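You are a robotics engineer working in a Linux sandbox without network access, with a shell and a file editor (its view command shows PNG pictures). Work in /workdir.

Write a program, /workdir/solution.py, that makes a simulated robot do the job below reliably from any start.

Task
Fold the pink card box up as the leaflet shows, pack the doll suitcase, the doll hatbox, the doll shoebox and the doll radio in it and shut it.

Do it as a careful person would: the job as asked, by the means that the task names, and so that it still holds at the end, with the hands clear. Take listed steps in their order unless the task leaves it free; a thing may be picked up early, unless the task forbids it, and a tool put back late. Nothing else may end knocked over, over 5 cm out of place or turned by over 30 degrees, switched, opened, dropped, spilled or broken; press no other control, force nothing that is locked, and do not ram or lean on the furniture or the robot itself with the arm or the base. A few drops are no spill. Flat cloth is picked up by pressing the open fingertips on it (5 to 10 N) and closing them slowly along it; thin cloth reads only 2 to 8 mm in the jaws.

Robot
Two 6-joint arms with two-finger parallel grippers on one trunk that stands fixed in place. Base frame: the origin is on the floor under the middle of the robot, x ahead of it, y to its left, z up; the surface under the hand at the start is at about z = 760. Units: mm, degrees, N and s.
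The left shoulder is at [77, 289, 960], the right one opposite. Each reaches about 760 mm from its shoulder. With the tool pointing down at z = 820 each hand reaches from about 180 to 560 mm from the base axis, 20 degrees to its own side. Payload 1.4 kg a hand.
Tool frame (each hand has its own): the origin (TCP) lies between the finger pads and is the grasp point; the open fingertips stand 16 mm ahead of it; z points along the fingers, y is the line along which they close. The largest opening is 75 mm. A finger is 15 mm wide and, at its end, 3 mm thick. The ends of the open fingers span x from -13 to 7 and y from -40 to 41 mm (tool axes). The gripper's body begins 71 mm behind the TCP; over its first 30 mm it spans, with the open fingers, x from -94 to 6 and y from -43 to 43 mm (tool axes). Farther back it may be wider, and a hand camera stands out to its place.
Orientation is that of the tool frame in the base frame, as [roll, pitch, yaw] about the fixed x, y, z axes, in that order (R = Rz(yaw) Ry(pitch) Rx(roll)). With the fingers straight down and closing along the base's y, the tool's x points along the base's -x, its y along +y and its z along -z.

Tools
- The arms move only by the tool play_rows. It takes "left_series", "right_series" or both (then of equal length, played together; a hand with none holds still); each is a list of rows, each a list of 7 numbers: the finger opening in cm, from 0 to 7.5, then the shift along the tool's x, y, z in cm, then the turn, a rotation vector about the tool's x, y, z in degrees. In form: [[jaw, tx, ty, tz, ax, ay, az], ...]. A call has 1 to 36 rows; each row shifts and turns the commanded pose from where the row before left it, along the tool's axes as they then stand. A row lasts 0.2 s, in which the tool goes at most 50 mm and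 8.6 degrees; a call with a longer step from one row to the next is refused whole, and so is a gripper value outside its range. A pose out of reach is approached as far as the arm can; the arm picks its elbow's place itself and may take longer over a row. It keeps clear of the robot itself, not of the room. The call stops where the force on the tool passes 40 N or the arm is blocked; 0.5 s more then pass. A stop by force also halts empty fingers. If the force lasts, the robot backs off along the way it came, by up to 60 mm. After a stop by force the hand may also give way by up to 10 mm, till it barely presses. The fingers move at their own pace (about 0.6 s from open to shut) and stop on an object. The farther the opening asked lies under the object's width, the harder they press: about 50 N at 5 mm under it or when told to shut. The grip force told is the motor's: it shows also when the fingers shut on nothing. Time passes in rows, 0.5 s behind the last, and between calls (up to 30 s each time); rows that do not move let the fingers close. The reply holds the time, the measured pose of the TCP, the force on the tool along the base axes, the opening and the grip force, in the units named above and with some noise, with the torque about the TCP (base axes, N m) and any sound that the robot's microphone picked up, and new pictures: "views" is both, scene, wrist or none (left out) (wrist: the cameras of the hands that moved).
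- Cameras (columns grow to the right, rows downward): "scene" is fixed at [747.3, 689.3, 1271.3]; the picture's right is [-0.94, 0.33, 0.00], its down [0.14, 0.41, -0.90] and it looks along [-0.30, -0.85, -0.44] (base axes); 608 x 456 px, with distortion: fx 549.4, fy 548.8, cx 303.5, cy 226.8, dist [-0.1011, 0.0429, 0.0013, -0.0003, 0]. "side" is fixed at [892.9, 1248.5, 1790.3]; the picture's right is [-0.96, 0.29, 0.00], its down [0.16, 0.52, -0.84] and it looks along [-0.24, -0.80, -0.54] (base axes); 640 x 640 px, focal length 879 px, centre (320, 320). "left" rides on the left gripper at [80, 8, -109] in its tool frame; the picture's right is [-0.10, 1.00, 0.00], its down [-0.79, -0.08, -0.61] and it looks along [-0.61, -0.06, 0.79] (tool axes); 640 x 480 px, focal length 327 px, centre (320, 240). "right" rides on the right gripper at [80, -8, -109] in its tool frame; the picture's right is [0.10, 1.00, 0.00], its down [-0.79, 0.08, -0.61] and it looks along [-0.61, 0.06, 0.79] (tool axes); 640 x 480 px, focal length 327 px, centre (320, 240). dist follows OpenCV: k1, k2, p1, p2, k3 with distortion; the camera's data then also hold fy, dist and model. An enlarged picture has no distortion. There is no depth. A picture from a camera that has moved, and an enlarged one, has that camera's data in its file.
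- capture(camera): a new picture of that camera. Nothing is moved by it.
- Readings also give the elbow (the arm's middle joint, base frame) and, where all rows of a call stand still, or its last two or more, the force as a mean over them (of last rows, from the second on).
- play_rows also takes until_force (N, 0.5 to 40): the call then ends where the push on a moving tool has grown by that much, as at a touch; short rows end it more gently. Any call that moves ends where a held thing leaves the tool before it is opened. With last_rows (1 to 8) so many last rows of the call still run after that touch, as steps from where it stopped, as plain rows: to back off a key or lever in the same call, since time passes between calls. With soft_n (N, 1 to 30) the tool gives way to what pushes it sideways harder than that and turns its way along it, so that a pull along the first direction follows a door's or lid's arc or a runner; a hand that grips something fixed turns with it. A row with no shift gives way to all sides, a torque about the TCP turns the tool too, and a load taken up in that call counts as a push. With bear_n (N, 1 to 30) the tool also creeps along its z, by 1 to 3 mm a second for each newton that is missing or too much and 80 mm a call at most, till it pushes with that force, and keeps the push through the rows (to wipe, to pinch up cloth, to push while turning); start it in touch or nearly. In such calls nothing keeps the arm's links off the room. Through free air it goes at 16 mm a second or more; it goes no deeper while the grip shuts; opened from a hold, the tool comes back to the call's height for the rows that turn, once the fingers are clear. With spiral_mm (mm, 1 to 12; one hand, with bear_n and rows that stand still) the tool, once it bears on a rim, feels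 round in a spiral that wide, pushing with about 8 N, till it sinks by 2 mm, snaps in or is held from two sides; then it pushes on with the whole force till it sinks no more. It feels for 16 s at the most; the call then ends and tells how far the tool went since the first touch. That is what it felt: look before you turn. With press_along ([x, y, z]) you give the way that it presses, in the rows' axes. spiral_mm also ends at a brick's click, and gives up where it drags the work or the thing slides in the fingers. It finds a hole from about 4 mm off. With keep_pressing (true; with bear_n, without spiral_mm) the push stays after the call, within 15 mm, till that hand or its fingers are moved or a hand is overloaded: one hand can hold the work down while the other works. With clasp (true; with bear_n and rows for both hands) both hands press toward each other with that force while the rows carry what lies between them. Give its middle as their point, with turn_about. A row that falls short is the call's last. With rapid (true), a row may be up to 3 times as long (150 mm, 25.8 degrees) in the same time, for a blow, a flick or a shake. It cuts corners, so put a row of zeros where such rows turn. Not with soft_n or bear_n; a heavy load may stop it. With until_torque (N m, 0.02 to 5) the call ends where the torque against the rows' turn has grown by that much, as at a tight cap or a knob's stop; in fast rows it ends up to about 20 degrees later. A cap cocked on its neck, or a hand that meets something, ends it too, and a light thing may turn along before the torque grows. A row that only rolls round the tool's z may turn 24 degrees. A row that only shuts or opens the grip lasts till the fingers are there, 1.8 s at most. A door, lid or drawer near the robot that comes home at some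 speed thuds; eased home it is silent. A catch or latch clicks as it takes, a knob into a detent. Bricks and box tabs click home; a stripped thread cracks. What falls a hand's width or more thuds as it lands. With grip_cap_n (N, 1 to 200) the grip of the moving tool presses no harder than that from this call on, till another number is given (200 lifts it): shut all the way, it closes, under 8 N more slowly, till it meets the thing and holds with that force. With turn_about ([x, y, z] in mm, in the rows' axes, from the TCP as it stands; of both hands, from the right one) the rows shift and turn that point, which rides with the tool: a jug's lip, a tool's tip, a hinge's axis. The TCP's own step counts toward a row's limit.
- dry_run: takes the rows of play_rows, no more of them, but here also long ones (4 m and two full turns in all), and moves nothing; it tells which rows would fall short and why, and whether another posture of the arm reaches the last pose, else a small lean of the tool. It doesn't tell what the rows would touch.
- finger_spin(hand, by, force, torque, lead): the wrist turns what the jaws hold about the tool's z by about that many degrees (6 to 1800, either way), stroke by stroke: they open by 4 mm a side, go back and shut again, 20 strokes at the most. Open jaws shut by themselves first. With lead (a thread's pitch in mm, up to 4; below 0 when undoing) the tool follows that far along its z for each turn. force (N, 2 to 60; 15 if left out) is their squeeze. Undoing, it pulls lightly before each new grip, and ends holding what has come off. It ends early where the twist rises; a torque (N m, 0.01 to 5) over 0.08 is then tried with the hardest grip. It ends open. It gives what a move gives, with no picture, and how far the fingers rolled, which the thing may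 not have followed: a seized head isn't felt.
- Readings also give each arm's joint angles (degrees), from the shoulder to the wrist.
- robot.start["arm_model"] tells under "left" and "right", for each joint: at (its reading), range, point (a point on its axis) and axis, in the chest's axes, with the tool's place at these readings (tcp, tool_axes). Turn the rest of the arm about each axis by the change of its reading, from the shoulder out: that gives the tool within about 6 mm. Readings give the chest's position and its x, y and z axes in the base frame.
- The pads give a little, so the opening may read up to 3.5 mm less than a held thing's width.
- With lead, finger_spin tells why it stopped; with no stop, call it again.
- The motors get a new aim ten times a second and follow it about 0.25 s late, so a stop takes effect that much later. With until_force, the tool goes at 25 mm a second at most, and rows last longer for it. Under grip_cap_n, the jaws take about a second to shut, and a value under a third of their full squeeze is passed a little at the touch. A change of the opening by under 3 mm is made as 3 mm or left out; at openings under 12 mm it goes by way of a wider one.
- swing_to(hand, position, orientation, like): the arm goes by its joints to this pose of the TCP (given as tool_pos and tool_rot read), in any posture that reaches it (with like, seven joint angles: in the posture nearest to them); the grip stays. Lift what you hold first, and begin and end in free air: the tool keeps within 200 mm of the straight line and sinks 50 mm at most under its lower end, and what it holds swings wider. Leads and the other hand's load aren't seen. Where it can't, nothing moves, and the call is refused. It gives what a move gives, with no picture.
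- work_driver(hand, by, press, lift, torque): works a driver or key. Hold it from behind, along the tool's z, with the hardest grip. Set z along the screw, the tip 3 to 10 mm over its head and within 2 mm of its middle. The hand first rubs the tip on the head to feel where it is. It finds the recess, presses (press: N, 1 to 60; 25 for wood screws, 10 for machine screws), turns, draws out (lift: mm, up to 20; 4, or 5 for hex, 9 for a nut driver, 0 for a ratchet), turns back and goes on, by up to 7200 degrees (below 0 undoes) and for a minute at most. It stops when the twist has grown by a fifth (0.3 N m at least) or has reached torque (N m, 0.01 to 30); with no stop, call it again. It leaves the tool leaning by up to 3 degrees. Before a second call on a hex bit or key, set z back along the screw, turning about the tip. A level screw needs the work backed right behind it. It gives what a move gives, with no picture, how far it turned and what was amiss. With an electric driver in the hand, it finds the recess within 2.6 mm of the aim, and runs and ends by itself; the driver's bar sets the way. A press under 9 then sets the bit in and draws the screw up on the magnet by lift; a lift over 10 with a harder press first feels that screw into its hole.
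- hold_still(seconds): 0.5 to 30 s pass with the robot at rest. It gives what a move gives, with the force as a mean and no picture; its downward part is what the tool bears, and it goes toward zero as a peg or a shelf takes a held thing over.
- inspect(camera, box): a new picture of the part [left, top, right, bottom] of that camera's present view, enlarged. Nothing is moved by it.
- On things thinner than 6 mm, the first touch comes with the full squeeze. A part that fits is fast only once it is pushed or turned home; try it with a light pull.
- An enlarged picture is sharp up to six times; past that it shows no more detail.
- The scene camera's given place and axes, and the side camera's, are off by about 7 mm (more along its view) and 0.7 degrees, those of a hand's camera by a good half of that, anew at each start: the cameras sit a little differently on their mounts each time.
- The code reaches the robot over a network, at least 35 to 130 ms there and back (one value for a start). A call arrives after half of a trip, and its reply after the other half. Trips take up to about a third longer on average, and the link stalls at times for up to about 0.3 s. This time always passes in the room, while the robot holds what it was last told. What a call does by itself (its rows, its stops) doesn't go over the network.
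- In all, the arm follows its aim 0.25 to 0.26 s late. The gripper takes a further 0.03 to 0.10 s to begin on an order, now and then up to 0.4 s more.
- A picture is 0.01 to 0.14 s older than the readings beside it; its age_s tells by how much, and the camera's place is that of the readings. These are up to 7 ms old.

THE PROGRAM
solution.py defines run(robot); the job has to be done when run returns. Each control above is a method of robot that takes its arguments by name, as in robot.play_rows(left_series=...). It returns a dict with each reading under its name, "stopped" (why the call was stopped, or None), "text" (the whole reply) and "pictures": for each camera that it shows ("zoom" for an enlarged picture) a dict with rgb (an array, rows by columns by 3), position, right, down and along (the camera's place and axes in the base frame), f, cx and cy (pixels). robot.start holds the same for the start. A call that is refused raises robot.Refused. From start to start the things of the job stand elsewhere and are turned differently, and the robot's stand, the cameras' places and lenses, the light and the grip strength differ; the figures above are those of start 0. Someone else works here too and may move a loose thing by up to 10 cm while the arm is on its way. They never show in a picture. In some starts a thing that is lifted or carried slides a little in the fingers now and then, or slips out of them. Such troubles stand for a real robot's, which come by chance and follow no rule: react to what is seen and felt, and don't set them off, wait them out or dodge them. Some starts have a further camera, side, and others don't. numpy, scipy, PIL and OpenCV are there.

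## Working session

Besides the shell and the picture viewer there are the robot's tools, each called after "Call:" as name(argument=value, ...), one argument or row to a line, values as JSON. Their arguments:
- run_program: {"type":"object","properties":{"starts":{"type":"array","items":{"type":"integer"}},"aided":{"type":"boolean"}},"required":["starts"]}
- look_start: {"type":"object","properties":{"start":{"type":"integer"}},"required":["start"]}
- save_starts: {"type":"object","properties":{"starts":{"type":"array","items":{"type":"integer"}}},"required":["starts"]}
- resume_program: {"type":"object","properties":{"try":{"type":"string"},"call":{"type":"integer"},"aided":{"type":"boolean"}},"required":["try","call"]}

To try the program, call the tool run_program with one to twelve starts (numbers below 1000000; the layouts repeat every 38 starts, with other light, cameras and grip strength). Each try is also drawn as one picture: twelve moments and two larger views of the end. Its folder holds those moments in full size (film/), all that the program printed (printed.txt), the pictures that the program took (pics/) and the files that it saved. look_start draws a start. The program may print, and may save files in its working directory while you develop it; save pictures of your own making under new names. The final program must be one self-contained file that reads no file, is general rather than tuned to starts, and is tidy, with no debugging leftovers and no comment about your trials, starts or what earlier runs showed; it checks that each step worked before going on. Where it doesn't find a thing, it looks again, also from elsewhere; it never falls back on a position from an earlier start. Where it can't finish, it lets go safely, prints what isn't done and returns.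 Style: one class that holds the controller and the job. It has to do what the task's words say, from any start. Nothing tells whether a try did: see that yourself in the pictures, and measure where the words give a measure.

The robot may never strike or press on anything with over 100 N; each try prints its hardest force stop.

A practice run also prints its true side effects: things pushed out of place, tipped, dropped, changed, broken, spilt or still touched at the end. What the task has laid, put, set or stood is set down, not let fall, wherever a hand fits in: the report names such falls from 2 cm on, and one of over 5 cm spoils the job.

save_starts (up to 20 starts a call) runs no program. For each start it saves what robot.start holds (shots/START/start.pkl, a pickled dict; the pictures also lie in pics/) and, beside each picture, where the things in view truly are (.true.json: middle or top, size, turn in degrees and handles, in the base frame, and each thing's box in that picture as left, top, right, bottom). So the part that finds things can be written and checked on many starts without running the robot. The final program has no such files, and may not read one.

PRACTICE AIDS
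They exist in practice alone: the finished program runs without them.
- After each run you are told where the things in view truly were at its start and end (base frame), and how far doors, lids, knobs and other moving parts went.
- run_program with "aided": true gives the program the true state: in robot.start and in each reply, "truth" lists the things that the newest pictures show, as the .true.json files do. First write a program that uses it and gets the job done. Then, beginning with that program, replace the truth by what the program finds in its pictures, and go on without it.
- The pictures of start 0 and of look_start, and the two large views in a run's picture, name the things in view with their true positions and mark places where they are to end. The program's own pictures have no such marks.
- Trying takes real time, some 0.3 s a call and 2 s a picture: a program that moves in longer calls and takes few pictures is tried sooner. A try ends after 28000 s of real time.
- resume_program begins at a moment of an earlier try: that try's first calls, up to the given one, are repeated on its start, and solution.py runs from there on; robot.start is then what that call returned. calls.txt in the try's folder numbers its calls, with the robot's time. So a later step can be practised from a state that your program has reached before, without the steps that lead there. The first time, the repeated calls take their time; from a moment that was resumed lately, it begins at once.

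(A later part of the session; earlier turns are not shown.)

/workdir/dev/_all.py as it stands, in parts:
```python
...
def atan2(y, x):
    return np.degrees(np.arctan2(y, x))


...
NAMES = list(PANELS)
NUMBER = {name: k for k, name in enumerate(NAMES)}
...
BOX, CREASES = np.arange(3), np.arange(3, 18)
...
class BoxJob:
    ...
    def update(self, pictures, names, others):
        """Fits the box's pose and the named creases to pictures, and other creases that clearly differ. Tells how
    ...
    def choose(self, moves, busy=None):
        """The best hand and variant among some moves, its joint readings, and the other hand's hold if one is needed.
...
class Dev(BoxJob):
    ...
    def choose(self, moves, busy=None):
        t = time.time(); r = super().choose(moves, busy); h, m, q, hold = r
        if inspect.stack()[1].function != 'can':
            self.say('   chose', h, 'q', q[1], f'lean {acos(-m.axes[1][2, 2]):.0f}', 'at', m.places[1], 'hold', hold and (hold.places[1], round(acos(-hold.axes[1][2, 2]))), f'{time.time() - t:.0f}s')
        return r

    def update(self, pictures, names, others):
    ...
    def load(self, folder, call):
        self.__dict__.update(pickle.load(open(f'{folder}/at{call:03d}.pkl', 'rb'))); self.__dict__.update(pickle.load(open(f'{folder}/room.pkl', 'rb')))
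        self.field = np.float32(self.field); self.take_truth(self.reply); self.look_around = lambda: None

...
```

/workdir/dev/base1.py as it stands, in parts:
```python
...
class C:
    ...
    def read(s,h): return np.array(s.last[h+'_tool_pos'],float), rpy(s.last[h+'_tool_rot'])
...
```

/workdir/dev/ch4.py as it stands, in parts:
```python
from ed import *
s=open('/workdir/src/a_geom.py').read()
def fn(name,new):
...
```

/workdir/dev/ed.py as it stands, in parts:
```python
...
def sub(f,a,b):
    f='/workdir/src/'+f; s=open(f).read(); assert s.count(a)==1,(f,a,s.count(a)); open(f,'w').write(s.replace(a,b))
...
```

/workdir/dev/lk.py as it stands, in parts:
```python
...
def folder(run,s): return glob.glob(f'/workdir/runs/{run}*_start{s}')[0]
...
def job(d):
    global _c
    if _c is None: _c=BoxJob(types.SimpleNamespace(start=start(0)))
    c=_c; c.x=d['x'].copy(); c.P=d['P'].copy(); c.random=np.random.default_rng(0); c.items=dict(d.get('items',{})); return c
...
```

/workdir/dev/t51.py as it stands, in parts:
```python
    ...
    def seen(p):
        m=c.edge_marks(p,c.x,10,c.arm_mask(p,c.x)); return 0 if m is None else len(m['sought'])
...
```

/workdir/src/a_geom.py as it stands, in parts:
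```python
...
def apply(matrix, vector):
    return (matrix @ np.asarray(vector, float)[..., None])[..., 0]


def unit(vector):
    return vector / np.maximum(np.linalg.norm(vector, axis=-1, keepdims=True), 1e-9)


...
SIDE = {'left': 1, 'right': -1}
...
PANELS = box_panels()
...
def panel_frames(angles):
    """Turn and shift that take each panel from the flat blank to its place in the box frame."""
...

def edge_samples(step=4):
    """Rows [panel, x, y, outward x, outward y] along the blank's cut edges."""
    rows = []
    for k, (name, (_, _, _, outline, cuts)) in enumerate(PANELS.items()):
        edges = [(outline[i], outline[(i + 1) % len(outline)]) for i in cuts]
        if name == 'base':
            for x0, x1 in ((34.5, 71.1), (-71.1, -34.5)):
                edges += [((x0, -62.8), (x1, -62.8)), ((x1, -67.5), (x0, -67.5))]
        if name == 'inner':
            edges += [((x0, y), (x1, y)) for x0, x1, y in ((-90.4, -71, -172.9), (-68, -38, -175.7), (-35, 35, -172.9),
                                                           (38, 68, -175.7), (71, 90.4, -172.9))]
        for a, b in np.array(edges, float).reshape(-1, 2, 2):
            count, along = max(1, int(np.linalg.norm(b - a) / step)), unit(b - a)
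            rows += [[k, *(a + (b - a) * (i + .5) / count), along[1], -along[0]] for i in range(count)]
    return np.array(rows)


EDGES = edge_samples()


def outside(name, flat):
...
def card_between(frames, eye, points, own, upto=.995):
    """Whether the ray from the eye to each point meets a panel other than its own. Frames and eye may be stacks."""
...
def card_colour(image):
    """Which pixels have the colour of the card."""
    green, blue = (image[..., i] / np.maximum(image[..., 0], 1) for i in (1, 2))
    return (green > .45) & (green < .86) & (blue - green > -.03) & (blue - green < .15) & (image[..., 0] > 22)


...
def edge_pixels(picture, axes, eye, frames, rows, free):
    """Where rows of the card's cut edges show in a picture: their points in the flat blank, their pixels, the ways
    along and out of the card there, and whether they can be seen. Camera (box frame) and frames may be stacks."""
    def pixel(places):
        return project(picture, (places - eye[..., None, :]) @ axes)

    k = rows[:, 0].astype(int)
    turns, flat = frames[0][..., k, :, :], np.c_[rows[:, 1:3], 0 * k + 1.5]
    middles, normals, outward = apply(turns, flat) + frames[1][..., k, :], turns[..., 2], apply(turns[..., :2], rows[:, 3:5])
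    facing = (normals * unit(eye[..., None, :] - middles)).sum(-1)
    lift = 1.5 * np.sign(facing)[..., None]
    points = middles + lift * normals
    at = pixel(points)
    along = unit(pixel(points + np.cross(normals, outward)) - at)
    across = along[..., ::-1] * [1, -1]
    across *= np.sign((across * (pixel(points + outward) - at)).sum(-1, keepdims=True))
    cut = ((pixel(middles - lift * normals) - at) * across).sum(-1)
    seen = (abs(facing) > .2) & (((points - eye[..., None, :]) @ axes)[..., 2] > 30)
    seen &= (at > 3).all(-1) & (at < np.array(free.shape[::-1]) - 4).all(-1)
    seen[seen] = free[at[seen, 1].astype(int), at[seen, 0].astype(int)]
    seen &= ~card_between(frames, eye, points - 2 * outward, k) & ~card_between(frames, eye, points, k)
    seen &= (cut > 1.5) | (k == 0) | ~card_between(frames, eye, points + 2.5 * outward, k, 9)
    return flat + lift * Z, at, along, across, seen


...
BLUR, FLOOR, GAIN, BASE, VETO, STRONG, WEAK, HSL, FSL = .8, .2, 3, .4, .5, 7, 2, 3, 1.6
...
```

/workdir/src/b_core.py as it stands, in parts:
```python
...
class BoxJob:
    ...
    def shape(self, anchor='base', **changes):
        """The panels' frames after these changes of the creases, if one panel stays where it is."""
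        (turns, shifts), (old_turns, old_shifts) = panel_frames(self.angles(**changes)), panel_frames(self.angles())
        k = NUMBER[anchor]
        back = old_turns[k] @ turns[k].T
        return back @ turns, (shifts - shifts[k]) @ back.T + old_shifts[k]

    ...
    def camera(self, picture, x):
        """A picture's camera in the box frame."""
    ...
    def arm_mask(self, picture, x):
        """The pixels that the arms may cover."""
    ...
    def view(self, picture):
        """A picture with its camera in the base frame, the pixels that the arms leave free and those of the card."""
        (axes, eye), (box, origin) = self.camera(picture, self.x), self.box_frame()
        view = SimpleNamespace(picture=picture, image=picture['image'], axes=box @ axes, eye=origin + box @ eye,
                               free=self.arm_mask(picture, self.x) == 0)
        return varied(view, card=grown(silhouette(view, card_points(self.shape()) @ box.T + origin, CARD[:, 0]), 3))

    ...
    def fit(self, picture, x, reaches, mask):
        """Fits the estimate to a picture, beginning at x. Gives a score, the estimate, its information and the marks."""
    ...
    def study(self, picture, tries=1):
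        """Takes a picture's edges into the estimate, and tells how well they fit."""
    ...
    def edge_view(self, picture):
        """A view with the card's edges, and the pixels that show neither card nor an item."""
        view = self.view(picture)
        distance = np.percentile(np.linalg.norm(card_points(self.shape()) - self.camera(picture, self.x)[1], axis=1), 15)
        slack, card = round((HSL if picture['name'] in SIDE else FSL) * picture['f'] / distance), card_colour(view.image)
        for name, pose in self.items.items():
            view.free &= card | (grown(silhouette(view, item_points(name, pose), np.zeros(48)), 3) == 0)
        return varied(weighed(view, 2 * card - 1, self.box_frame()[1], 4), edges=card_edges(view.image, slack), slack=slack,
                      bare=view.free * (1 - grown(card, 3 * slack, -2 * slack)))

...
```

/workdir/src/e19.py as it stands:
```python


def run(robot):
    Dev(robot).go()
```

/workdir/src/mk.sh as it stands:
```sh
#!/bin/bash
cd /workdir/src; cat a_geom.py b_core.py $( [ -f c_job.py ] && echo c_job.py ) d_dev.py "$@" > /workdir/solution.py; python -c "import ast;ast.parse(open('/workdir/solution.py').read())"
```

```bash
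cd /workdir/dev; cat ed.py; cat lib.py | head -40; cat > upd2.py <<'E'
"""upd2.py [K=V ...] : run the real update through recorded looks (new format)"""
import os; os.environ['OMP_NUM_THREADS']=os.environ['OPENBLAS_NUM_THREADS']='1'
from lk import *
import _all,time
from multiprocessing import Pool
cv2.setNumThreads(1)
for a in sys.argv[1:]:
    if '=' in a: k,v=a.split('='); setattr(_all,k,eval(v))
RUNS=getattr(_all,'RUNS','076').split(); wrap=lambda v:(v+180)%360-180
def one(f):
    out=[]; off=None
    for path in sorted(glob.glob(f+'/look*.pkl'))[:getattr(_all,'MOST',75)]:
        d=load(path); c=job(d); c.clicks=d['clicks']; c.hold=None
        if d['tb'] is None: continue
        if off is None: off=d['x'][BOX]-d['tb']
        if int(path[-7:-4])<getattr(_all,'LEAST',0) or len(d['pics'])>8: continue
        if 'side' not in sys.argv: d['pics']=[p for p in d['pics'] if p['name']!='side']
        prior=c.x.copy(); t=time.time(); q,db=c.update(d['pics'],d['names'],d['others'])
        out.append(dict(f=f.split('/')[-1],n=int(path[-7:-4]),who=d['who'][0],names=d['names'],true=d['true'],prior=prior[CREASES],est=c.x[CREASES].copy(),box=wrap(c.x[BOX]-d['tb']-off),box0=wrap(prior[BOX]-d['tb']-off),
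                        margins=c.margins,db=db,q=q,t=time.time()-t,sd=np.sqrt(np.diag(c.P))[CREASES],clicks=c.clicks))
    return out
if __name__=='__main__':
    F=[f for r in RUNS for f in sorted(glob.glob(f'/workdir/runs/{r}*' if '_' in r else f'/workdir/runs/{r}_start*'))]
    with Pool(2) as p: R=sum(p.map(one,F,1),[])
    pickle.dump(R,open('/tmp/upd.pkl','wb'))
E
cat > upds2.py <<'E'
from lib import *
R=pickle.load(open('/tmp/upd.pkl','rb')); T=float(sys.argv[1]) if len(sys.argv)>1 else .25
big=[NUMBER[n] for n in ('back','lid','sideL','sideR','front')]
for r in R: r['ok']=np.hypot(*r['box'][:2])<9 and abs(r['est']-r['true'])[big].max()<7
for tag,sel in (('open',lambda r:r['true'][4]<40),('lid',lambda r:r['true'][4]>=40)):
    for ok in (True,False):
        q=[r['q'] for r in R if sel(r) and r['ok']==ok]
        if q: print(tag,ok,len(q),np.percentile(q,[0,2,10,50,90,100]).round(2))
for r in R:
    if r['ok']!=(r['q']>T) or 'v' in sys.argv and not r['ok']:
        print(r['f'],r['n'],r['who'],'ok' if r['ok'] else 'BAD',round(r['q'],2),r['box'].round(),r['db'],*[f"{n}:{r['prior'][k]:.0f}>{r['est'][k]:.0f}/{r['true'][k]:.0f}" for k,n in enumerate(NAMES) if abs(r['est'][k]-r['true'][k])>7])
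print('time',np.mean([r['t'] for r in R]).round(2))
E
cd ../src; ./mk.sh e19.py; cd ../dev; time python upd2.py; python upds2.py | cut -c1-170 | head -70
```

```text
import re
def sub(f,a,b):
    f='/workdir/src/'+f; s=open(f).read(); assert s.count(a)==1,(f,a,s.count(a)); open(f,'w').write(s.replace(a,b))
def body(f,name,new):
    f='/workdir/src/'+f; s=open(f).read(); m=re.search(r'    def '+name+r'\(.*?(?=\n    (?:def |@|# ---)|\Z)',s,re.S); open(f,'w').write(s[:m.start()]+new.strip('\n')+'\n'+s[m.end():])
import sys,types,numpy as np,pickle,cv2,os
from util import start,truth,montage,loadpic,glob
src=''.join(open('/workdir/src/'+f).read() for f in ('a_geom.py','b_core.py','c_job.py','d_dev.py') if os.path.exists('/workdir/src/'+f))
if open("/workdir/dev/_all.py").read()!=src: open("/workdir/dev/_all.py","w").write(src)
from _all import *
def fake(s):
    d=start(s); d['truth']=list(truth(s).values())
    return Dev(types.SimpleNamespace(start=d,Refused=KeyError))
open True 335 [0.1 0.2 0.3 0.5 0.5 0.6]
open False 11 [0.2 0.2 0.2 0.3 0.4 0.4]
lid True 19 [0.2 0.2 0.3 0.4 0.5 0.5]
lid False 11 [-0.1 -0.1  0.   0.2  0.4  0.5]
076_start1 55 shut_lid ok 0.23 [ 5. -2.  1.] ['lid']
076_start1 57 confirm ok 0.2 [4. 1. 0.] []
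076_start1 70 work BAD 0.46 [ 4. -2.  1.] [] back:73>64/49
076_start1 71 confirm BAD 0.38 [ 3. -3.  1.] [] back:64>63/49
076_start1 75 work BAD 0.39 [ 6. -3. -0.] ['lid'] back:69>61/42 lid:65>-0/36 flap:46>46/69
076_start2 2 set_ajar ok 0.22 [-0.  0.  0.] []
076_start2 8 set_ajar ok 0.24 [-1.  0. -0.] []
076_start2 9 confirm ok 0.24 [-1.  0. -0.] []
076_start2 10 set_ajar ok 0.23 [-0. -0.  0.] []
076_start2 15 confirm ok 0.24 [-0.  0. -1.] []
076_start2 16 fold_flat BAD 0.31 [ 0.  0. -1.] [] sideL:90>95/81 earL:1>0/-32 rearL:-0>-46/-32
076_start2 17 confirm BAD 0.29 [ 0.  1. -1.] [] sideL:93>93/81 earL:-40>-40/-32 rearL:-44>-44/-32
076_start33 63 shut_lid BAD 0.34 [ 1.  2. -0.] [] lid:60>94/62
076_start33 69 work BAD 0.4 [ 0.  3. -1.] [] back:90>62/49 lid:96>14/34 flap:55>55/32
076_start4 5 confirm ok 0.25 [-0. -1. -0.] []
076_start4 6 set_ajar BAD 0.28 [-1. -1. -0.] [] sideR:10>28/8 earR:-0>-16/0 rearR:0>-6/1
076_start4 8 fold_flat BAD 0.35 [-0. -1. -0.] [] sideR:90>62/47
076_start4 9 confirm BAD 0.41 [-1. -1. -0.] [] sideR:56>62/47
076_start4 10 fold_flat BAD 0.41 [-0. -1. -0.] ['sideR'] sideR:90>99/83 earR:-6>-34/-43
076_start4 14 fold_ear ok 0.25 [-0.  1. -0.] ['rearL'] rearL:90>0/37
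076_start4 27 confirm BAD 0.4 [-0.  0. -0.] [] sideR:91>91/83 earR:168>168/-43 rearL:28>29/37
076_start4 28 fold_ear BAD 0.42 [-1. -0. -0.] ['rearL'] sideR:91>91/83 wingR:1>118/1 sideL:85>85/92
076_start4 35 fold_ear ok 0.19 [ 0. -1. -0.] [] wingR:1>114/1
076_start4 55 confirm ok 0.17 [ 4. -3. -1.] [] wingR:109>109/96
076_start4 57 work ok 0.11 [ 2. -0. -0.] []
076_start4 63 work ok 0.25 [ 1.  1. -0.] [] wingL:113>113/101
time 1.0
real	3m37.342s
user	6m26.265s
sys	0m3.610s
```

```bash
cd /workdir/dev; cp /tmp/upd.pkl /tmp/upd_base.pkl; cp ../src/a_geom.py a_geom_old14.py; cp ../src/b_core.py b_core_old14.py; cp ../src/c_job.py c_job_old14.py
python - <<'E'
from ed import *
s=open('/workdir/src/a_geom.py').read()
i=s.index('def edge_samples'); j=s.index('EDGES = edge_samples()')
s=s[:i]+'''def edge_samples(step=4):
    """Rows [panel, x, y, outward x, outward y, width] along the panels' edges. In front of card, an edge shows only
    where its cut is seen at least that wide, in pixels: a slot always, a fold never."""
    rows = []
    for k, (name, (_, _, _, outline, cuts)) in enumerate(PANELS.items()):
        edges = [(*outline[i], *outline[(i + 1) % len(outline)], 1.5 if i in cuts else np.inf) for i in range(len(outline))]
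        if name == 'base':
            edges += [edge for x0, x1 in ((34.5, 71.1), (-71.1, -34.5)) for edge in ((x0, -62.8, x1, -62.8, -np.inf), (x1, -67.5, x0, -67.5, -np.inf))]
        if name == 'inner':
            edges[3:] = [(x0, y, x1, y, 1.5) for x0, x1, y in ((-90.4, -71, -172.9), (-68, -38, -175.7), (-35, 35, -172.9),
                                                               (38, 68, -175.7), (71, 90.4, -172.9))]
        for a, b, (width,) in (np.split(edge, [2, 4]) for edge in np.array(edges)):
            count, along = max(1, int(np.linalg.norm(b - a) / step)), unit(b - a)
            outward = np.array([along[1], -along[0]])
            rows += [[k, *(a + (b - a) * (i + .5) / count + FOLD * (width == np.inf) * outward), *outward, width] for i in range(count)]
    return np.array(rows)


FOLD = 1.
'''+s[j:]
open('/workdir/src/a_geom.py','w').write(s)
sub('a_geom.py',"seen &= (cut > 1.5) | (k == 0) | ~card","seen &= (cut > rows[:, 5]) | ~card")
sub('b_core.py',"""slack, card = round((HSL if picture['name'] in SIDE else FSL) * picture['f'] / distance), card_colour(view.image)""",
"""slack = round(np.clip((HSL if picture['name'] in SIDE else FSL) * picture['f'] / distance, 1, 12))
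        card = card_colour(view.image)""")
E
python - <<'E'
from lib import *
print(len(EDGES), PANELS['inner'][3], PANELS['front'][3])
E
cat > foldcal.py <<'E'
from lk import *
res={}
for s in (25,1,5):
  for path in sorted(glob.glob(folder('076',s)+'/look*.pkl'))[10:60:3]:
    d=load(path); c=job(d); c.x[CREASES]=d['true']
    for p in d['pics']:
        m=c.arm_mask(p,c.x)
        *found,seen=edge_pixels(p,*c.camera(p,c.x),panel_frames(c.x[CREASES]),EDGES,m==0)
        sc,x,_,marks=c.fit(p,c.x,(10,6,3,3),m)
        if marks is None: continue
        ax,eye=c.camera(p,x); fr=panel_frames(x[CREASES]); k=marks['panel']; P=apply(fr[0][k],marks['flat'])+fr[1][k]
        mm=-marks['misses']*np.linalg.norm(P-eye,axis=1)/p['f']
        idx=[np.argmin(np.abs(EDGES[:,1:3]-f[:2]).sum(1)+1e3*(EDGES[:,0]!=kk)) for f,kk in zip(marks['flat'],k)]
        for i,v,z in zip(idx,mm,P[:,2]): res.setdefault(('fold' if EDGES[i,5]==np.inf else 'cut','low' if z<4 else 'up',p['name'] in SIDE),[]).append(v)
for k,v in sorted(res.items()): print(k,len(v),np.percentile(v,[10,25,50,75,90]).round(2))
E
python foldcal.py
```

```text
1405 [[  90.4 -172.9]
 [  93.5 -126.4]
 [ -93.5 -126.4]
 [ -90.4 -172.9]] [[  98.  -119.5]
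 [  98.   -71.5]
 [ -98.   -71.5]
 [ -98.  -119.5]]
('cut', 'low', False) 8191 [-0.6 -0.3 -0.1  0.2  0.5]
('cut', 'low', True) 1756 [-1.2 -0.4  0.   0.3  0.8]
('cut', 'up', False) 11089 [-0.7 -0.4 -0.1  0.1  0.4]
('cut', 'up', True) 3504 [-1.3 -0.4  0.   0.4  1. ]
('fold', 'low', False) 10293 [-1.1 -0.7 -0.2  1.2  1.8]
('fold', 'low', True) 531 [-2.6 -1.4 -0.3  0.1  0.8]
('fold', 'up', False) 4402 [-1.  -0.5  0.1  1.3  1.8]
('fold', 'up', True) 1227 [-1.3 -0.3 -0.   0.3  1.5]
```

```bash
cd /workdir/dev; python - <<'E'
s=open('foldcal.py').read()
s=s.replace("""        for i,v,z in zip(idx,mm,P[:,2]): res.setdefault(('fold' if EDGES[i,5]==np.inf else 'cut','low' if z<4 else 'up',p['name'] in SIDE),[]).append(v)""",
"""        for i,v,Q in zip(idx,mm,P):
            if EDGES[i,5]==np.inf and p['name'] not in SIDE:
                kk=int(EDGES[i,0]); ray=unit(eye-Q)@fr[0][kk]; o=ray[:2]@EDGES[i,3:5]
                res.setdefault((NAMES[kk],tuple(EDGES[i,3:5].round().astype(int).tolist()),'in' if ray[2]>0 else 'out',int(round(atan2(o,abs(ray[2]))/30)*30)),[]).append(v)""")
s=s.replace("for k,v in sorted(res.items()): print","for k,v in sorted(res.items()):\n  if len(v)>120: print")
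open('foldcal2.py','w').write(s)
E
python foldcal2.py
```

```text
('base', (-1, 0), 'in', 30) 660 [0.1 0.7 1.1 1.5 1.8]
('base', (-1, 0), 'in', 60) 954 [0.9 1.5 1.7 1.9 2.1]
('base', (0, -1), 'in', 30) 839 [0.3 0.6 0.8 1.  1.2]
('base', (0, -1), 'in', 60) 263 [0.6 1.1 1.7 1.9 2.1]
('base', (1, 0), 'in', 30) 751 [0.4 0.7 1.1 1.6 1.7]
('base', (1, 0), 'in', 60) 387 [1.3 1.4 1.6 1.9 2. ]
('flap', (0, -1), 'out', -60) 301 [-1.1 -1.  -0.9 -0.6 -0.4]
('front', (0, -1), 'in', 30) 724 [0.6 0.9 1.2 1.6 1.8]
('front', (0, -1), 'in', 60) 167 [1.  1.1 1.2 1.8 2. ]
('front', (0, 1), 'out', -60) 910 [-1.3 -1.2 -1.  -0.8 -0.6]
('front', (0, 1), 'out', -30) 365 [-1.6 -1.1 -0.8 -0.5 -0.3]
('inner', (0, 1), 'out', 30) 181 [1.5 1.7 1.9 2.  2.1]
('lid', (-1, 0), 'in', 0) 125 [-2.1 -1.7 -0.9  0.1  0.5]
('lid', (-1, 0), 'in', 30) 297 [1.1 1.7 1.8 1.9 2.1]
('lid', (-1, 0), 'in', 60) 267 [1.1 1.3 1.5 1.9 2.2]
('lid', (-1, 0), 'out', -30) 124 [-0.4 -0.3 -0.2 -0.   0.1]
('lid', (1, 0), 'in', -60) 123 [-1.1 -0.9 -0.6 -0.4  0. ]
('lid', (1, 0), 'in', 30) 148 [1.4 1.5 1.5 1.6 1.8]
('sideL', (1, 0), 'out', -60) 554 [-1.7 -1.  -0.7 -0.6 -0.4]
('sideL', (1, 0), 'out', -30) 1337 [-1.2 -0.6 -0.4 -0.2 -0.1]
('sideR', (-1, 0), 'out', -60) 632 [-1.4 -1.2 -1.  -0.5 -0.3]
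('sideR', (-1, 0), 'out', -30) 612 [-0.9 -0.7 -0.6 -0.4 -0.3]
('top', (0, 1), 'out', -60) 632 [-1.2 -0.7 -0.5 -0.3 -0.2]
('top', (0, 1), 'out', 0) 160 [-0.3  0.   0.2  0.8  1.4]
('wingL', (1, 0), 'out', -60) 257 [-1.3 -0.7 -0.3 -0.2  0. ]
('wingL', (1, 0), 'out', -30) 300 [-1.1 -1.  -0.8 -0.2 -0. ]
('wingR', (-1, 0), 'out', -30) 390 [-0.6 -0.5 -0.3 -0.2 -0.1]
```

```bash
cd /workdir/dev; python - <<'E'
from ed import *
s=open('/workdir/src/a_geom.py').read()
i=s.index('def edge_samples'); j=s.index('EDGES = edge_samples()')
s=s[:i]+'''def edge_samples(step=4):
    """Rows [panel, x, y, outward x, outward y, kind] along the panels' edges: 0 for a fold, 1 for a cut, 2 for a slot."""
    rows = []
    for k, (name, (*_, outline, cuts)) in enumerate(PANELS.items()):
        edges = [(a, b, i in cuts) for i, (a, b) in enumerate(zip(outline, np.roll(outline, -1, 0)))]
        if name == 'base':
            for x0, x1 in ((34.5, 71.1), (-71.1, -34.5)):
                edges += [((x0, -62.8), (x1, -62.8), 2), ((x1, -67.5), (x0, -67.5), 2)]
        if name == 'inner':
            edges[3:] = [((x0, y), (x1, y), 1) for x0, x1, y in ((-90.4, -71, -172.9), (-68, -38, -175.7), (-35, 35, -172.9),
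                                                                 (38, 68, -175.7), (71, 90.4, -172.9))]
        for a, b, kind in edges:
            way = np.subtract(b, a)
            count, along = max(1, int(np.linalg.norm(way) / step)), unit(way)
            rows += [[k, *(a + way * (i + .5) / count), along[1], -along[0], kind] for i in range(count)]
    return np.array(rows)


'''+s[j:]
open('/workdir/src/a_geom.py','w').write(s)
sub('a_geom.py',"""    seen &= (cut > rows[:, 5]) | ~card_between(frames, eye, points + 2.5 * outward, k, 9)
""","""    outline = ~card_between(frames, eye, points + 2.5 * outward, k, 9)
    seen &= np.choose(rows[:, 5].astype(int), [outline & (cut < 0), outline | (cut > 1.5), True])
""")
E
sed -i 's/EDGES\[i,5\]==np.inf/EDGES[i,5]==0/' foldcal.py; python foldcal.py; time python upd2.py; python upds2.py | cut -c1-170 | head -70
```

```text
('cut', 'low', False) 8169 [-0.6 -0.3 -0.1  0.2  0.5]
('cut', 'low', True) 1753 [-1.3 -0.4  0.   0.3  0.8]
('cut', 'up', False) 11101 [-0.7 -0.3 -0.1  0.1  0.4]
('cut', 'up', True) 3489 [-1.3 -0.4  0.   0.4  1. ]
('fold', 'low', False) 5607 [-0.7 -0.3 -0.   0.2  0.5]
('fold', 'low', True) 503 [-1.5 -0.8 -0.2  0.1  0.8]
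('fold', 'up', False) 2287 [-0.5 -0.2  0.1  0.4  0.8]
('fold', 'up', True) 893 [-1.1 -0.2 -0.   0.1  0.4]
open True 329 [0.2 0.2 0.3 0.5 0.5 0.6]
open False 17 [0.2 0.2 0.2 0.4 0.5 0.5]
lid True 17 [0.3 0.3 0.4 0.5 0.5 0.5]
lid False 13 [0.1 0.1 0.2 0.4 0.5 0.5]
076_start1 12 fold_ear BAD 0.47 [ 3. -2.  0.] ['rearL'] sideL:85>85/92 earL:175>175/-42
076_start1 15 fold_ear BAD 0.51 [ 3. -2.  0.] ['rearR'] sideL:91>85/92 earL:175>175/-42
076_start1 16 fold_ear BAD 0.52 [ 3. -2.  0.] [] sideL:91>85/92 earL:175>175/-42
076_start1 66 shut_lid BAD 0.46 [ 4. -3.  1.] ['back', 'lid'] back:90>65/91 lid:60>89/62
076_start1 67 work BAD 0.44 [ 4. -3.  1.] [] back:90>66/74
076_start1 70 work BAD 0.51 [ 4. -2.  1.] [] back:73>65/49
076_start1 71 confirm BAD 0.3 [ 4. -3.  1.] [] back:64>63/49
076_start1 72 shut_lid BAD 0.41 [ -4. -30.   2.] ['back', 'lid'] back:90>67/49
076_start1 73 work BAD 0.51 [ 4. -3.  1.] [] back:68>66/75
076_start1 75 work BAD 0.29 [ 4.  3. -1.] [] back:69>23/42 lid:65>73/36 flap:46>46/69
076_start2 2 set_ajar ok 0.21 [-0.  0.  0.] []
076_start2 8 set_ajar ok 0.24 [-1.  0. -0.] []
076_start2 9 confirm ok 0.24 [-1.  0. -0.] []
076_start2 10 set_ajar ok 0.23 [-0. -0.  0.] []
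076_start2 16 fold_flat BAD 0.28 [ 0.  1. -1.] ['sideL'] sideL:90>94/81 earL:1>1/-32 rearL:-0>-44/-32
076_start2 17 confirm BAD 0.26 [ 0.  1. -1.] [] sideL:93>93/81 earL:-40>-40/-32 rearL:-44>-44/-32
076_start25 2 set_ajar BAD 0.51 [-1. -2. -0.] ['sideL'] sideL:10>79/16
076_start33 4 fold_flat BAD 0.42 [ 0. -1. -0.] ['sideL'] sideL:90>95/86
076_start33 64 work BAD 0.36 [ 1.  2. -0.] [] lid:93>89/62 flap:55>55/32
076_start33 69 work BAD 0.4 [ 0.  3. -1.] [] back:90>60/49 lid:96>17/34 flap:55>55/32
076_start4 1 confirm ok 0.25 [-2. -1. -0.] []
076_start4 6 set_ajar BAD 0.29 [-1. -1. -0.] [] sideR:10>28/8 earR:-0>-16/0 rearR:0>-7/1
076_start4 8 fold_flat BAD 0.35 [ 0. -1. -0.] ['sideR'] sideR:90>62/47
076_start4 9 confirm BAD 0.42 [-0. -1. -0.] [] sideR:56>64/47
076_start4 10 fold_flat BAD 0.42 [-0. -0. -0.] ['sideR'] sideR:90>98/83 earR:-6>-34/-43
076_start4 14 fold_ear ok 0.24 [-0.  1. -0.] ['rearL'] rearL:90>90/37
076_start4 27 confirm BAD 0.4 [-0. -0. -0.] [] sideR:91>91/83 earR:168>168/-43 rearL:28>29/37
076_start4 28 fold_ear BAD 0.42 [-1. -0. -0.] ['rearL'] sideR:91>91/83 wingR:1>118/1 sideL:85>85/92
076_start4 35 fold_ear ok 0.2 [ 0. -1. -1.] ['rearL'] wingR:1>114/1
076_start4 55 confirm ok 0.19 [ 2. -1. -3.] [] wingR:109>108/96
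076_start4 57 work ok 0.24 [ 2. -0. -0.] []
076_start5 8 fold_flat BAD 0.43 [1. 1. 0.] ['sideR'] sideR:90>119/86 earR:0>0/-42 rearR:-0>-0/-42
time 1.69
real	6m13.142s
user	10m42.883s
sys	0m2.420s
```

```bash
cd /workdir/dev; python lg.py 076 4 0 260 | grep -v "lead\|miss\|withdraw\|pin \|chose" | cut -c1-150 | head -70; python lk.py 076 4 6 t
```

```text
 settle [(3618, ([367, -109, 208])), (722, ([431, -212, 32]))]
 settled off [-6 0 0]
 STEP sideL ajar
 look 1 n4 q32 off [-1 0 0] box [373 -109 -152]
 78 l lift_edge tip [-151 -5 0] err [-1 0 1] F [-1 1 5] w 60
 80 l lift_edge tip [-135 -4 0] err [16 0 0] F [-12 4 4] w 61
 82 l lift_edge tip [-134 -4 10] err [0 0 0] F [-11 1 -1] w 61 sideL=11
 84 l lift_edge tip [-132 -4 15] err [0 0 -3] F [-11 -2 -1] w 61 sideL=16
 86 l lift_edge tip [-130 -4 22] err [-1 0 -3] F [-13 4 0] w 61 sideL=25
 88 l lift_edge tip [-123 -4 31] err [1 0 1] F [-14 3 4] w 61 sideL=40
 90 l lift_edge tip [-155 -5 52] err [-2 0 2] F [3 -5 0] w 60 sideL=16
 look 2 n3 q51 off [0 0 0] sideL:16/16
 STEP sideL
 look 3 n3 q50 off [0 0 0]
102 l fold_flat tip [-145 -2 0] err [-2 -2 1] F [-2 1 4] w 60
104 l fold_flat tip [-84 0 29] err [3 0 -5] F [-6 3 2] w 30 sideL=122
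106 l squash tip [-68 -1 23] err [8 -1 -6] F [-4 4 8] w 30 sideL=137 earL=-4 rearL=-4
108 l squash tip [-65 -2 19] err [5 -1 -3] F [-5 4 15] w 30 sideL=142 earL=-16 rearL=-16
110 l squash tip [-61 -6 12] err [6 -4 -6] F [-4 3 21] w 30 sideL=148 earL=-29 rearL=-29
112 l squash tip [-54 -8 -1] err [9 -2 -12] F [-6 4 27] w 30 sideL=161 earL=-78 rearL=-78
114 l squash tip [-54 -8 -4] err [8 -1 -3] F [-4 3 32] w 30 earL=-79 rearL=-79
116 l fold_flat tip [-137 1 71] err [-1 1 4] F [1 -1 0] w 30 sideL=87 earL=-41 rearL=-41
 look 4 n3 q54 off [0 -1 0] sideL:86/87
 STEP sideR ajar
 look 5 n4 q35 off [0 -1 0]
137 l take tip [-99 6 24] err [-2 1 2] F [1 -4 0] w 36
140 l tip tip [-25 4 153] err [-2 -1 -3] F [-2 0 -1] w 2 front=1 back=12 sideR=43 sideL=89 wingR=12 box [348 -121 -151]
142 l tip tip [-100 5 25] err [-2 0 4] F [1 -2 0] w 2 back=-0 sideR=0 sideL=87 rearR=1 wingR=1 box [372 -109 -152]
145 l let_go tip [-102 -15 58] err [-2 -2 -4] F [0 4 -1] w 36
 look 6 n4 q34 off [-1 -1 0] sideR:8/8
 STEP sideR
 look 7 n4 q35 off [-1 -1 0]
169 r fold_flat tip [146 -10 3] err [3 -1 3] F [1 2 10] w 60
171 r fold_flat tip [130 -5 26] err [43 4 -7] F [11 2 4] w 31 sideR=39
173 r squash tip [80 -3 40] err [-41 2 15] F [3 -1 -1] w 30 sideR=100
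175 r squash tip [6 12 48] err [-77 16 15] F [2 0 1] w 30 sideR=62
177 r squash tip [57 24 4] err [-9 12 -13] F [1 -2 8] w 30
179 r squash tip [57 25 1] err [-5 1 -2] F [4 -2 28] w 30
181 r fold_flat tip [136 -9 68] err [0 0 0] F [0 0 -2] w 30 sideR=47
 look 8 n3 q42 off [0 -1 0] sideR:56/47 earR:-5/-0
 STEP sideR
 look 9 n3 q47 off [0 -1 0] sideR:57/47 earR:-6/-0
193 r fold_flat tip [136 29 3] err [-4 0 3] F [-2 1 6] w 60
195 r fold_flat tip [71 32 35] err [-14 3 1] F [4 0 2] w 30 sideR=122
197 r squash tip [58 34 29] err [-15 2 2] F [4 -1 7] w 30 front=0 sideR=136 earR=-4 rearR=-3
199 r squash tip [56 34 25] err [-13 0 3] F [4 -2 16] w 30 sideR=143 earR=-16 rearR=-16
201 r squash tip [55 33 20] err [-12 -1 2] F [3 -1 21] w 30 sideR=149 earR=-34 rearR=-34
203 r squash tip [52 33 13] err [-14 0 -3] F [2 -1 24] w 30 sideR=161 earR=-78 rearR=-78
205 r squash tip [53 31 10] err [-11 -2 0] F [4 0 28] w 30
207 r squash tip [53 30 9] err [-10 -1 1] F [4 0 30] w 30
209 r fold_flat tip [133 28 69] err [0 -2 1] F [0 -1 -2] w 30 sideR=83 earR=-43 rearR=-43
 look 10 n3 q46 off [0 -1 0] sideR:83/83 rearR:1/-43
 STEP rearL
 look 11 n4 q49 off [0 0 0] rearR:1/-43
230 r fold_ear tip [-162 79 23] err [-4 2 6] F [-2 0 3] w 0 sideL=83 rearL=-40
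234 r fold_ear tip [-103 33 39] err [-4 -1 4] F [2 0 0] w 2 sideL=90 rearL=37
236 r fold_ear tip [-95 33 69] err [1 0 -2] F [0 -1 -1] w 12 sideL=92
 look 12 n3 q50 ['rearL'] off [0 0 0] wingR:120/1 rearL:36/37
 vantage ['rearL']
 look 13 n4 q39 ['rearL'] off [-1 1 0] wingR:120/1 rearL:-1/37
 vantage ['rearL']
 look 14 n8 q34 ['rearL'] off [0 1 0] rearL:90/37
 STEP rearR
 look 15 n4 q43 off [0 1 0] rearL:90/37
['set_ajar', 'advance'] ['sideR'] true [  0.   1.  -0.  -0.  -0.  -0.   0.   8.   0.   1.   1.  87. -41. -41.   0.] sd [2.4 2.2 0.2]
left [ 0.3  0.7 -0.6  2.8  2.4  2.7  0.3 -1.   3.7 -0.2  0.1 -0.2  1.3 -1.6 -3.4  0.4 -0.5]
right [-2.1  0.4  0.   2.8 -2.1 -1.  -5.  -2.2 -2.2  0.8  1.2  0.1  9.   3.  -1.1  0.3 -0. ]
```

View /workdir/m1.png

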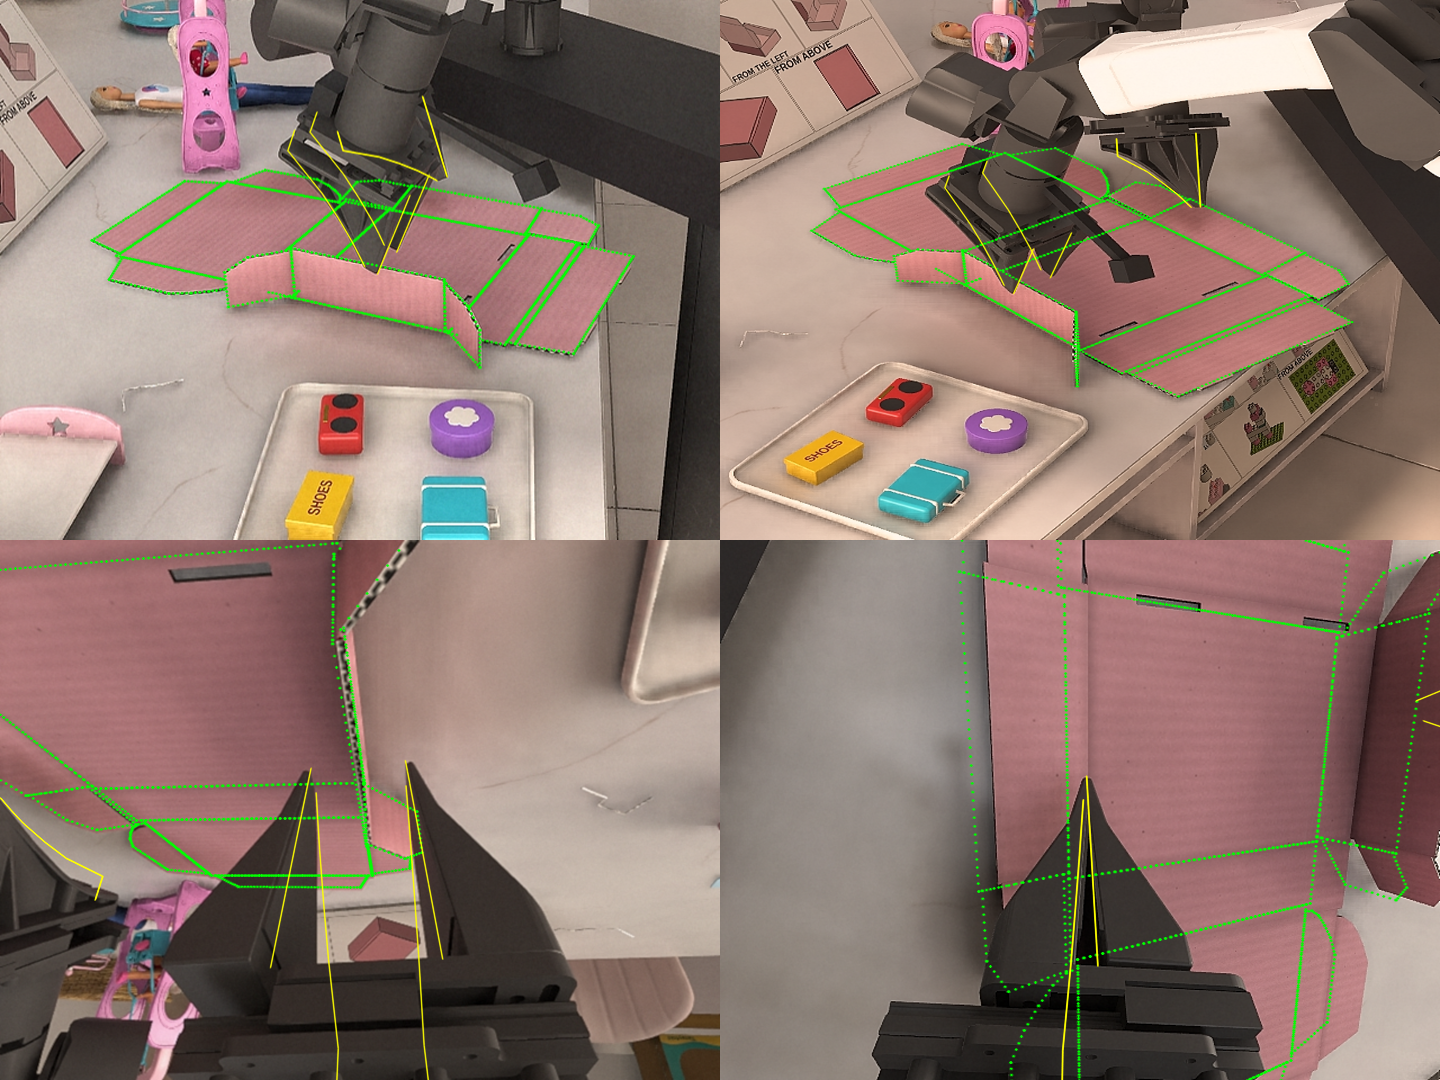

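```bash
cd /workdir/dev; sed -n 1,134p ../src/b_core.py | grep -v '^$'; cat > mis.py <<'E'
import os; os.environ['OMP_NUM_THREADS']=os.environ['OPENBLAS_NUM_THREADS']='1'
from lk import *
from multiprocessing import Pool
def one(s):
  out=[]
  for path in sorted(glob.glob(folder('076',s)+'/look*.pkl'))[0:56:2]:
    d=load(path); c=job(d); c.x[CREASES]=d['true']
    if len(d['pics'])>4: continue
    for p in d['pics']:
        if p['name'] not in SIDE: c.study(p)
    for p in d['pics']:
        if p['name'] in SIDE:
            v=c.edge_view(p); _,at,_,ac,seen=edge_pixels(p,*c.camera(p,c.x),c.shape(),EDGES,v.free)
            if seen.sum()<30: continue
            at,ac=at[seen],ac[seen]; way=np.round(atan2(ac[:,1],ac[:,0])/30).astype(int)%12
            sh=np.array(list(product(range(-45,46,3),repeat=2))); q=np.clip((at+sh[:,None]+.5).astype(int),0,[639,479])
            sc=v.edges[way,q[...,1],q[...,0]].mean(1); b=(sc-.001*np.linalg.norm(sh,axis=1)).argmax()
            out.append((s,int(path[-7:-4]),d['who'][0],p['name'],seen.sum(),v.slack,sc[len(sh)//2].round(2),sc[b].round(2),sh[b]))
  return out
with Pool(2) as p: R=sum(p.map(one,(1,2,4,5,25,33)),[])
print(len(R),np.percentile([np.hypot(*r[-1]) for r in R],[50,75,90,95]),np.percentile([r[-3] for r in R],[5,25,50,75]),np.percentile([r[-2] for r in R],[5,25,50,75]))
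for r in R:
    if r[-2]>r[-3]+.12: print(*r)
E
time python mis.py
```

```text
# The estimate: the box's x, y and yaw; its creases; for each arm the joint offsets, the camera's mount and the
# foot's place; each fixed camera's error; and the play of the joints in the newest picture.
BOX, CREASES = np.arange(3), np.arange(3, 18)
ARM = {'left': np.arange(18, 35), 'right': np.arange(35, 52)}
FIXED = {'scene': np.arange(52, 58), 'side': np.arange(58, 64)}
PLAY = np.arange(64, 70)
PARK = np.array([-10, -22, 92, 75, 90, 0.])
PLAY_SPREAD = np.array([.12, .06, .06, .1, .1, .1])
class GivenUp(Exception):
    """The job can't be finished."""
class Trouble(Exception):
    """A step can't be done."""
class OutOfReach(Trouble):
    """A step can't be done where the box stands."""
class Stopped(Trouble):
    """A move was stopped on its way."""
class Moved(Trouble):
    """A thing isn't where a step was planned for."""
class BoxJob:
    def __init__(self, robot):
        self.robot, self.reply = robot, robot.start
        self.random = np.random.default_rng(0)
        self.x = np.zeros(70)
        spread = np.r_[15, 15, 2, [.2] * 15, ([2] * 6 + [4, 4, 9] + [.5] * 3 + [5, 5, 3, .2, .2]) * 2,
                       [7, 7, 12, .7, .7, .7] * 2, PLAY_SPREAD]
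        self.P = np.diag(spread ** 2)
        self.aim = {hand: forward(hand, self.reading(hand)) for hand in SIDE}
        self.goal = {hand: self.reading(hand) for hand in SIDE}
        self.jaw = {hand: 75.0 for hand in SIDE}
        self.drag = {hand: np.array([.25, .55, .5, .38, .38, .35]) for hand in SIDE}
        self.force = {hand: np.zeros(3) for hand in SIDE}
        self.failed, self.unsure = {hand: [] for hand in SIDE}, []
        self.field, self.table, self.hold = distance_field(np.where(AFAR > 310, 300, 0)), None, None
        self.items, self.white, self.fixed, self.fallen, self.clicks = {}, {}, {}, set(), 0
    # ------------------------------------------------------------ where things are
    def reading(self, hand):
        return np.array(self.reply[hand + '_joint angles'], float)[[0, 1, 3, 4, 5, 6]]
    def opening(self, hand):
        return float(self.reply[hand + '_grip_width'])
    def angle(self, name):
        return self.x[CREASES[NUMBER[name]]]
    def angles(self, **changes):
        angles = self.x[CREASES]
        for name, angle in changes.items():
            angles[NUMBER[name]] = angle
        return angles
    def shape(self, anchor='base', **changes):
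        """The panels' frames after these changes of the creases, if one panel stays where it is."""
        (turns, shifts), (old_turns, old_shifts) = panel_frames(self.angles(**changes)), panel_frames(self.angles())
        k = NUMBER[anchor]
        back = old_turns[k] @ turns[k].T
        return back @ turns, (shifts - shifts[k]) @ back.T + old_shifts[k]
    def supposing(self, pose=None, **creases):
        """A stand-in for planning, in which the box has another pose or shape."""
        job = copy(self)
        job.x, job.P, job.items, job.hold = self.x.copy(), self.P.copy(), dict(self.items), None
        job.x[CREASES] = self.angles(**creases)
        job.shift_box(self.x[BOX] if pose is None else pose)
        return job
    def box_frame(self, x=None):
        x = self.x if x is None else x
        return about(Z, x[2]), np.array([x[0], x[1], TABLE])
    def arm_frame(self, hand, x=None):
        """Turn and shift from the frame in which an arm's joints are reckoned to the box frame."""
        x = self.x if x is None else x
        axes, origin = self.box_frame(x)
        error = x[ARM[hand]]
        tilt = turn([*error[15:], 0])
        return axes.T @ tilt, axes.T @ (arm_foot(hand) - tilt @ arm_foot(hand) + error[12:15] - origin)
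    def tool(self, hand, q=None, x=None):
        """The tool's true place and axes in the box frame, at these joint readings."""
        x = self.x if x is None else x
        axes, shift = self.arm_frame(hand, x)
        place, tool = forward(hand, (self.reading(hand) if q is None else q) + x[ARM[hand][:6]])
        return place @ axes.T + shift, axes @ tool
    def point(self, hand, tip):
        """Where a point of the tool is, in the box frame."""
        place, axes = self.tool(hand)
        return place + axes @ tip
    def joints(self, hand, place, tool):
        """The joint readings that put the tool at poses of the box frame, and the room left in reach."""
        axes, shift = self.arm_frame(hand)
        q, room = inverse(hand, (place - shift) @ axes, axes.T @ tool)
        q = q - self.x[ARM[hand][:6]]
        return q, np.minimum(room, joint_room(q))
    def mount(self, hand, x):
        axes, place = MOUNT[hand]
        return axes @ turn(x[ARM[hand][9:12]]), place + axes @ x[ARM[hand][6:9]]
    def camera(self, picture, x):
        """A picture's camera in the box frame."""
        name = picture['name']
        if name in SIDE:
            place, tool = self.tool(name, picture['joints'][name] + x[PLAY], x)
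            axes, offset = self.mount(name, x)
            return tool @ axes, place + tool @ offset
        (axes, place), (box, origin) = picture['told'], self.box_frame(x)
        return box.T @ axes @ turn(x[FIXED[name][3:]]), box.T @ (place + axes @ x[FIXED[name][:3]] - origin)
    def arm_balls(self, hand, q, opening):
        """Centres (box frame) and radii of the balls that outline an arm."""
        axes, shift = self.arm_frame(hand)
        place, tool, points, directions = chain(hand, q + self.x[ARM[hand][:6]])
        balls, (links, radii) = hand_balls(round(opening)), link_balls(points, directions, SIDE[hand])
        centres = np.concatenate([place[..., None, :] + balls[:, :3] @ np.swapaxes(tool, -1, -2), links], -2)
        return centres @ axes.T + shift, np.r_[balls[:, 3], radii]
245 [ 3.   4.2 18.  24.7] [0.1 0.8 0.9 1. ] [0.7 0.9 0.9 1. ]
1 31 set_ajar right 88 5 0.63 0.96 [0 9]
1 37 fold_flat left 39 4 0.71 0.84 [ 3 -6]
1 39 set_ajar left 83 5 0.81 0.97 [6 0]
2 1 confirm left 228 6 0.21 0.79 [-24 -12]
2 3 confirm left 170 6 0.22 0.75 [ -9 -30]
2 7 confirm left 174 6 0.14 0.78 [-24 -15]
2 9 confirm left 197 6 0.14 0.88 [ -3 -30]
2 13 confirm left 183 6 0.24 0.76 [-30  -9]
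2 15 confirm left 132 6 0.13 0.56 [-24  -9]
2 17 confirm left 168 6 0.51 0.8 [-9 12]
2 21 confirm left 179 4 0.31 0.69 [-15   9]
2 23 fold_ear left 97 5 0.16 0.64 [-36   0]
2 23 fold_ear left 163 3 0.12 0.81 [-12 -18]
4 1 confirm left 212 6 0.75 0.94 [-6  3]
4 1 confirm right 209 5 0.07 0.69 [21 -6]
4 5 confirm right 226 5 0.07 0.56 [24  0]
4 7 confirm right 196 5 0.06 0.64 [24 -9]
4 9 confirm right 132 7 0.2 0.77 [-21   6]
4 11 confirm right 56 4 0.26 0.89 [18  3]
4 13 fold_ear right 72 4 0.05 0.78 [30 -9]
4 13 fold_ear right 136 3 0.23 0.88 [18  9]
4 15 confirm right 145 4 0.24 0.79 [18  0]
4 17 fold_ear right 68 5 0.3 0.69 [21 -3]
4 17 fold_ear right 134 4 0.2 0.82 [15  0]
4 19 confirm right 166 6 0.31 0.74 [15  9]
4 21 confirm right 133 4 0.05 0.62 [27 -3]
4 23 confirm right 160 5 0.04 0.77 [-6 24]
4 27 confirm right 100 5 0.29 0.81 [15 -6]
4 29 fold_ear right 81 5 0.12 0.85 [24 -6]
4 29 fold_ear right 140 3 0.13 0.71 [24 -6]
4 31 confirm left 108 5 0.79 0.96 [-6  0]
4 31 confirm right 161 7 0.65 0.84 [3 6]
4 33 confirm right 86 5 0.56 0.86 [12 -3]
4 35 fold_ear right 110 5 0.2 0.79 [21 -6]
4 35 fold_ear right 170 3 0.17 0.79 [15  3]
4 37 set_ajar right 127 6 0.71 0.87 [-6 -6]
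4 47 confirm right 114 4 0.18 0.78 [18  0]
4 49 confirm left 125 4 0.85 0.98 [ 3 -3]
4 49 confirm right 148 6 0.23 0.86 [15  0]
4 53 confirm right 132 6 0.22 0.75 [15 12]
4 55 confirm left 134 6 0.13 0.33 [-45 -45]
4 55 confirm right 111 5 0.14 0.34 [  9 -30]
5 17 fold_ear right 80 5 0.57 0.86 [-3  9]
5 19 fold_ear right 38 5 0.62 0.77 [ 6 12]
5 41 confirm left 44 2 0.84 0.97 [3 0]
25 37 confirm left 106 5 0.77 0.95 [-3 -6]
33 1 confirm left 185 6 0.73 0.96 [0 9]
33 37 set_ajar right 81 4 0.7 0.85 [ 3 -6]
33 51 work right 54 2 0.83 0.98 [-3  3]
33 53 work right 52 2 0.84 0.98 [-3  3]
real	0m26.185s
user	0m47.273s
sys	0m0.679s
```

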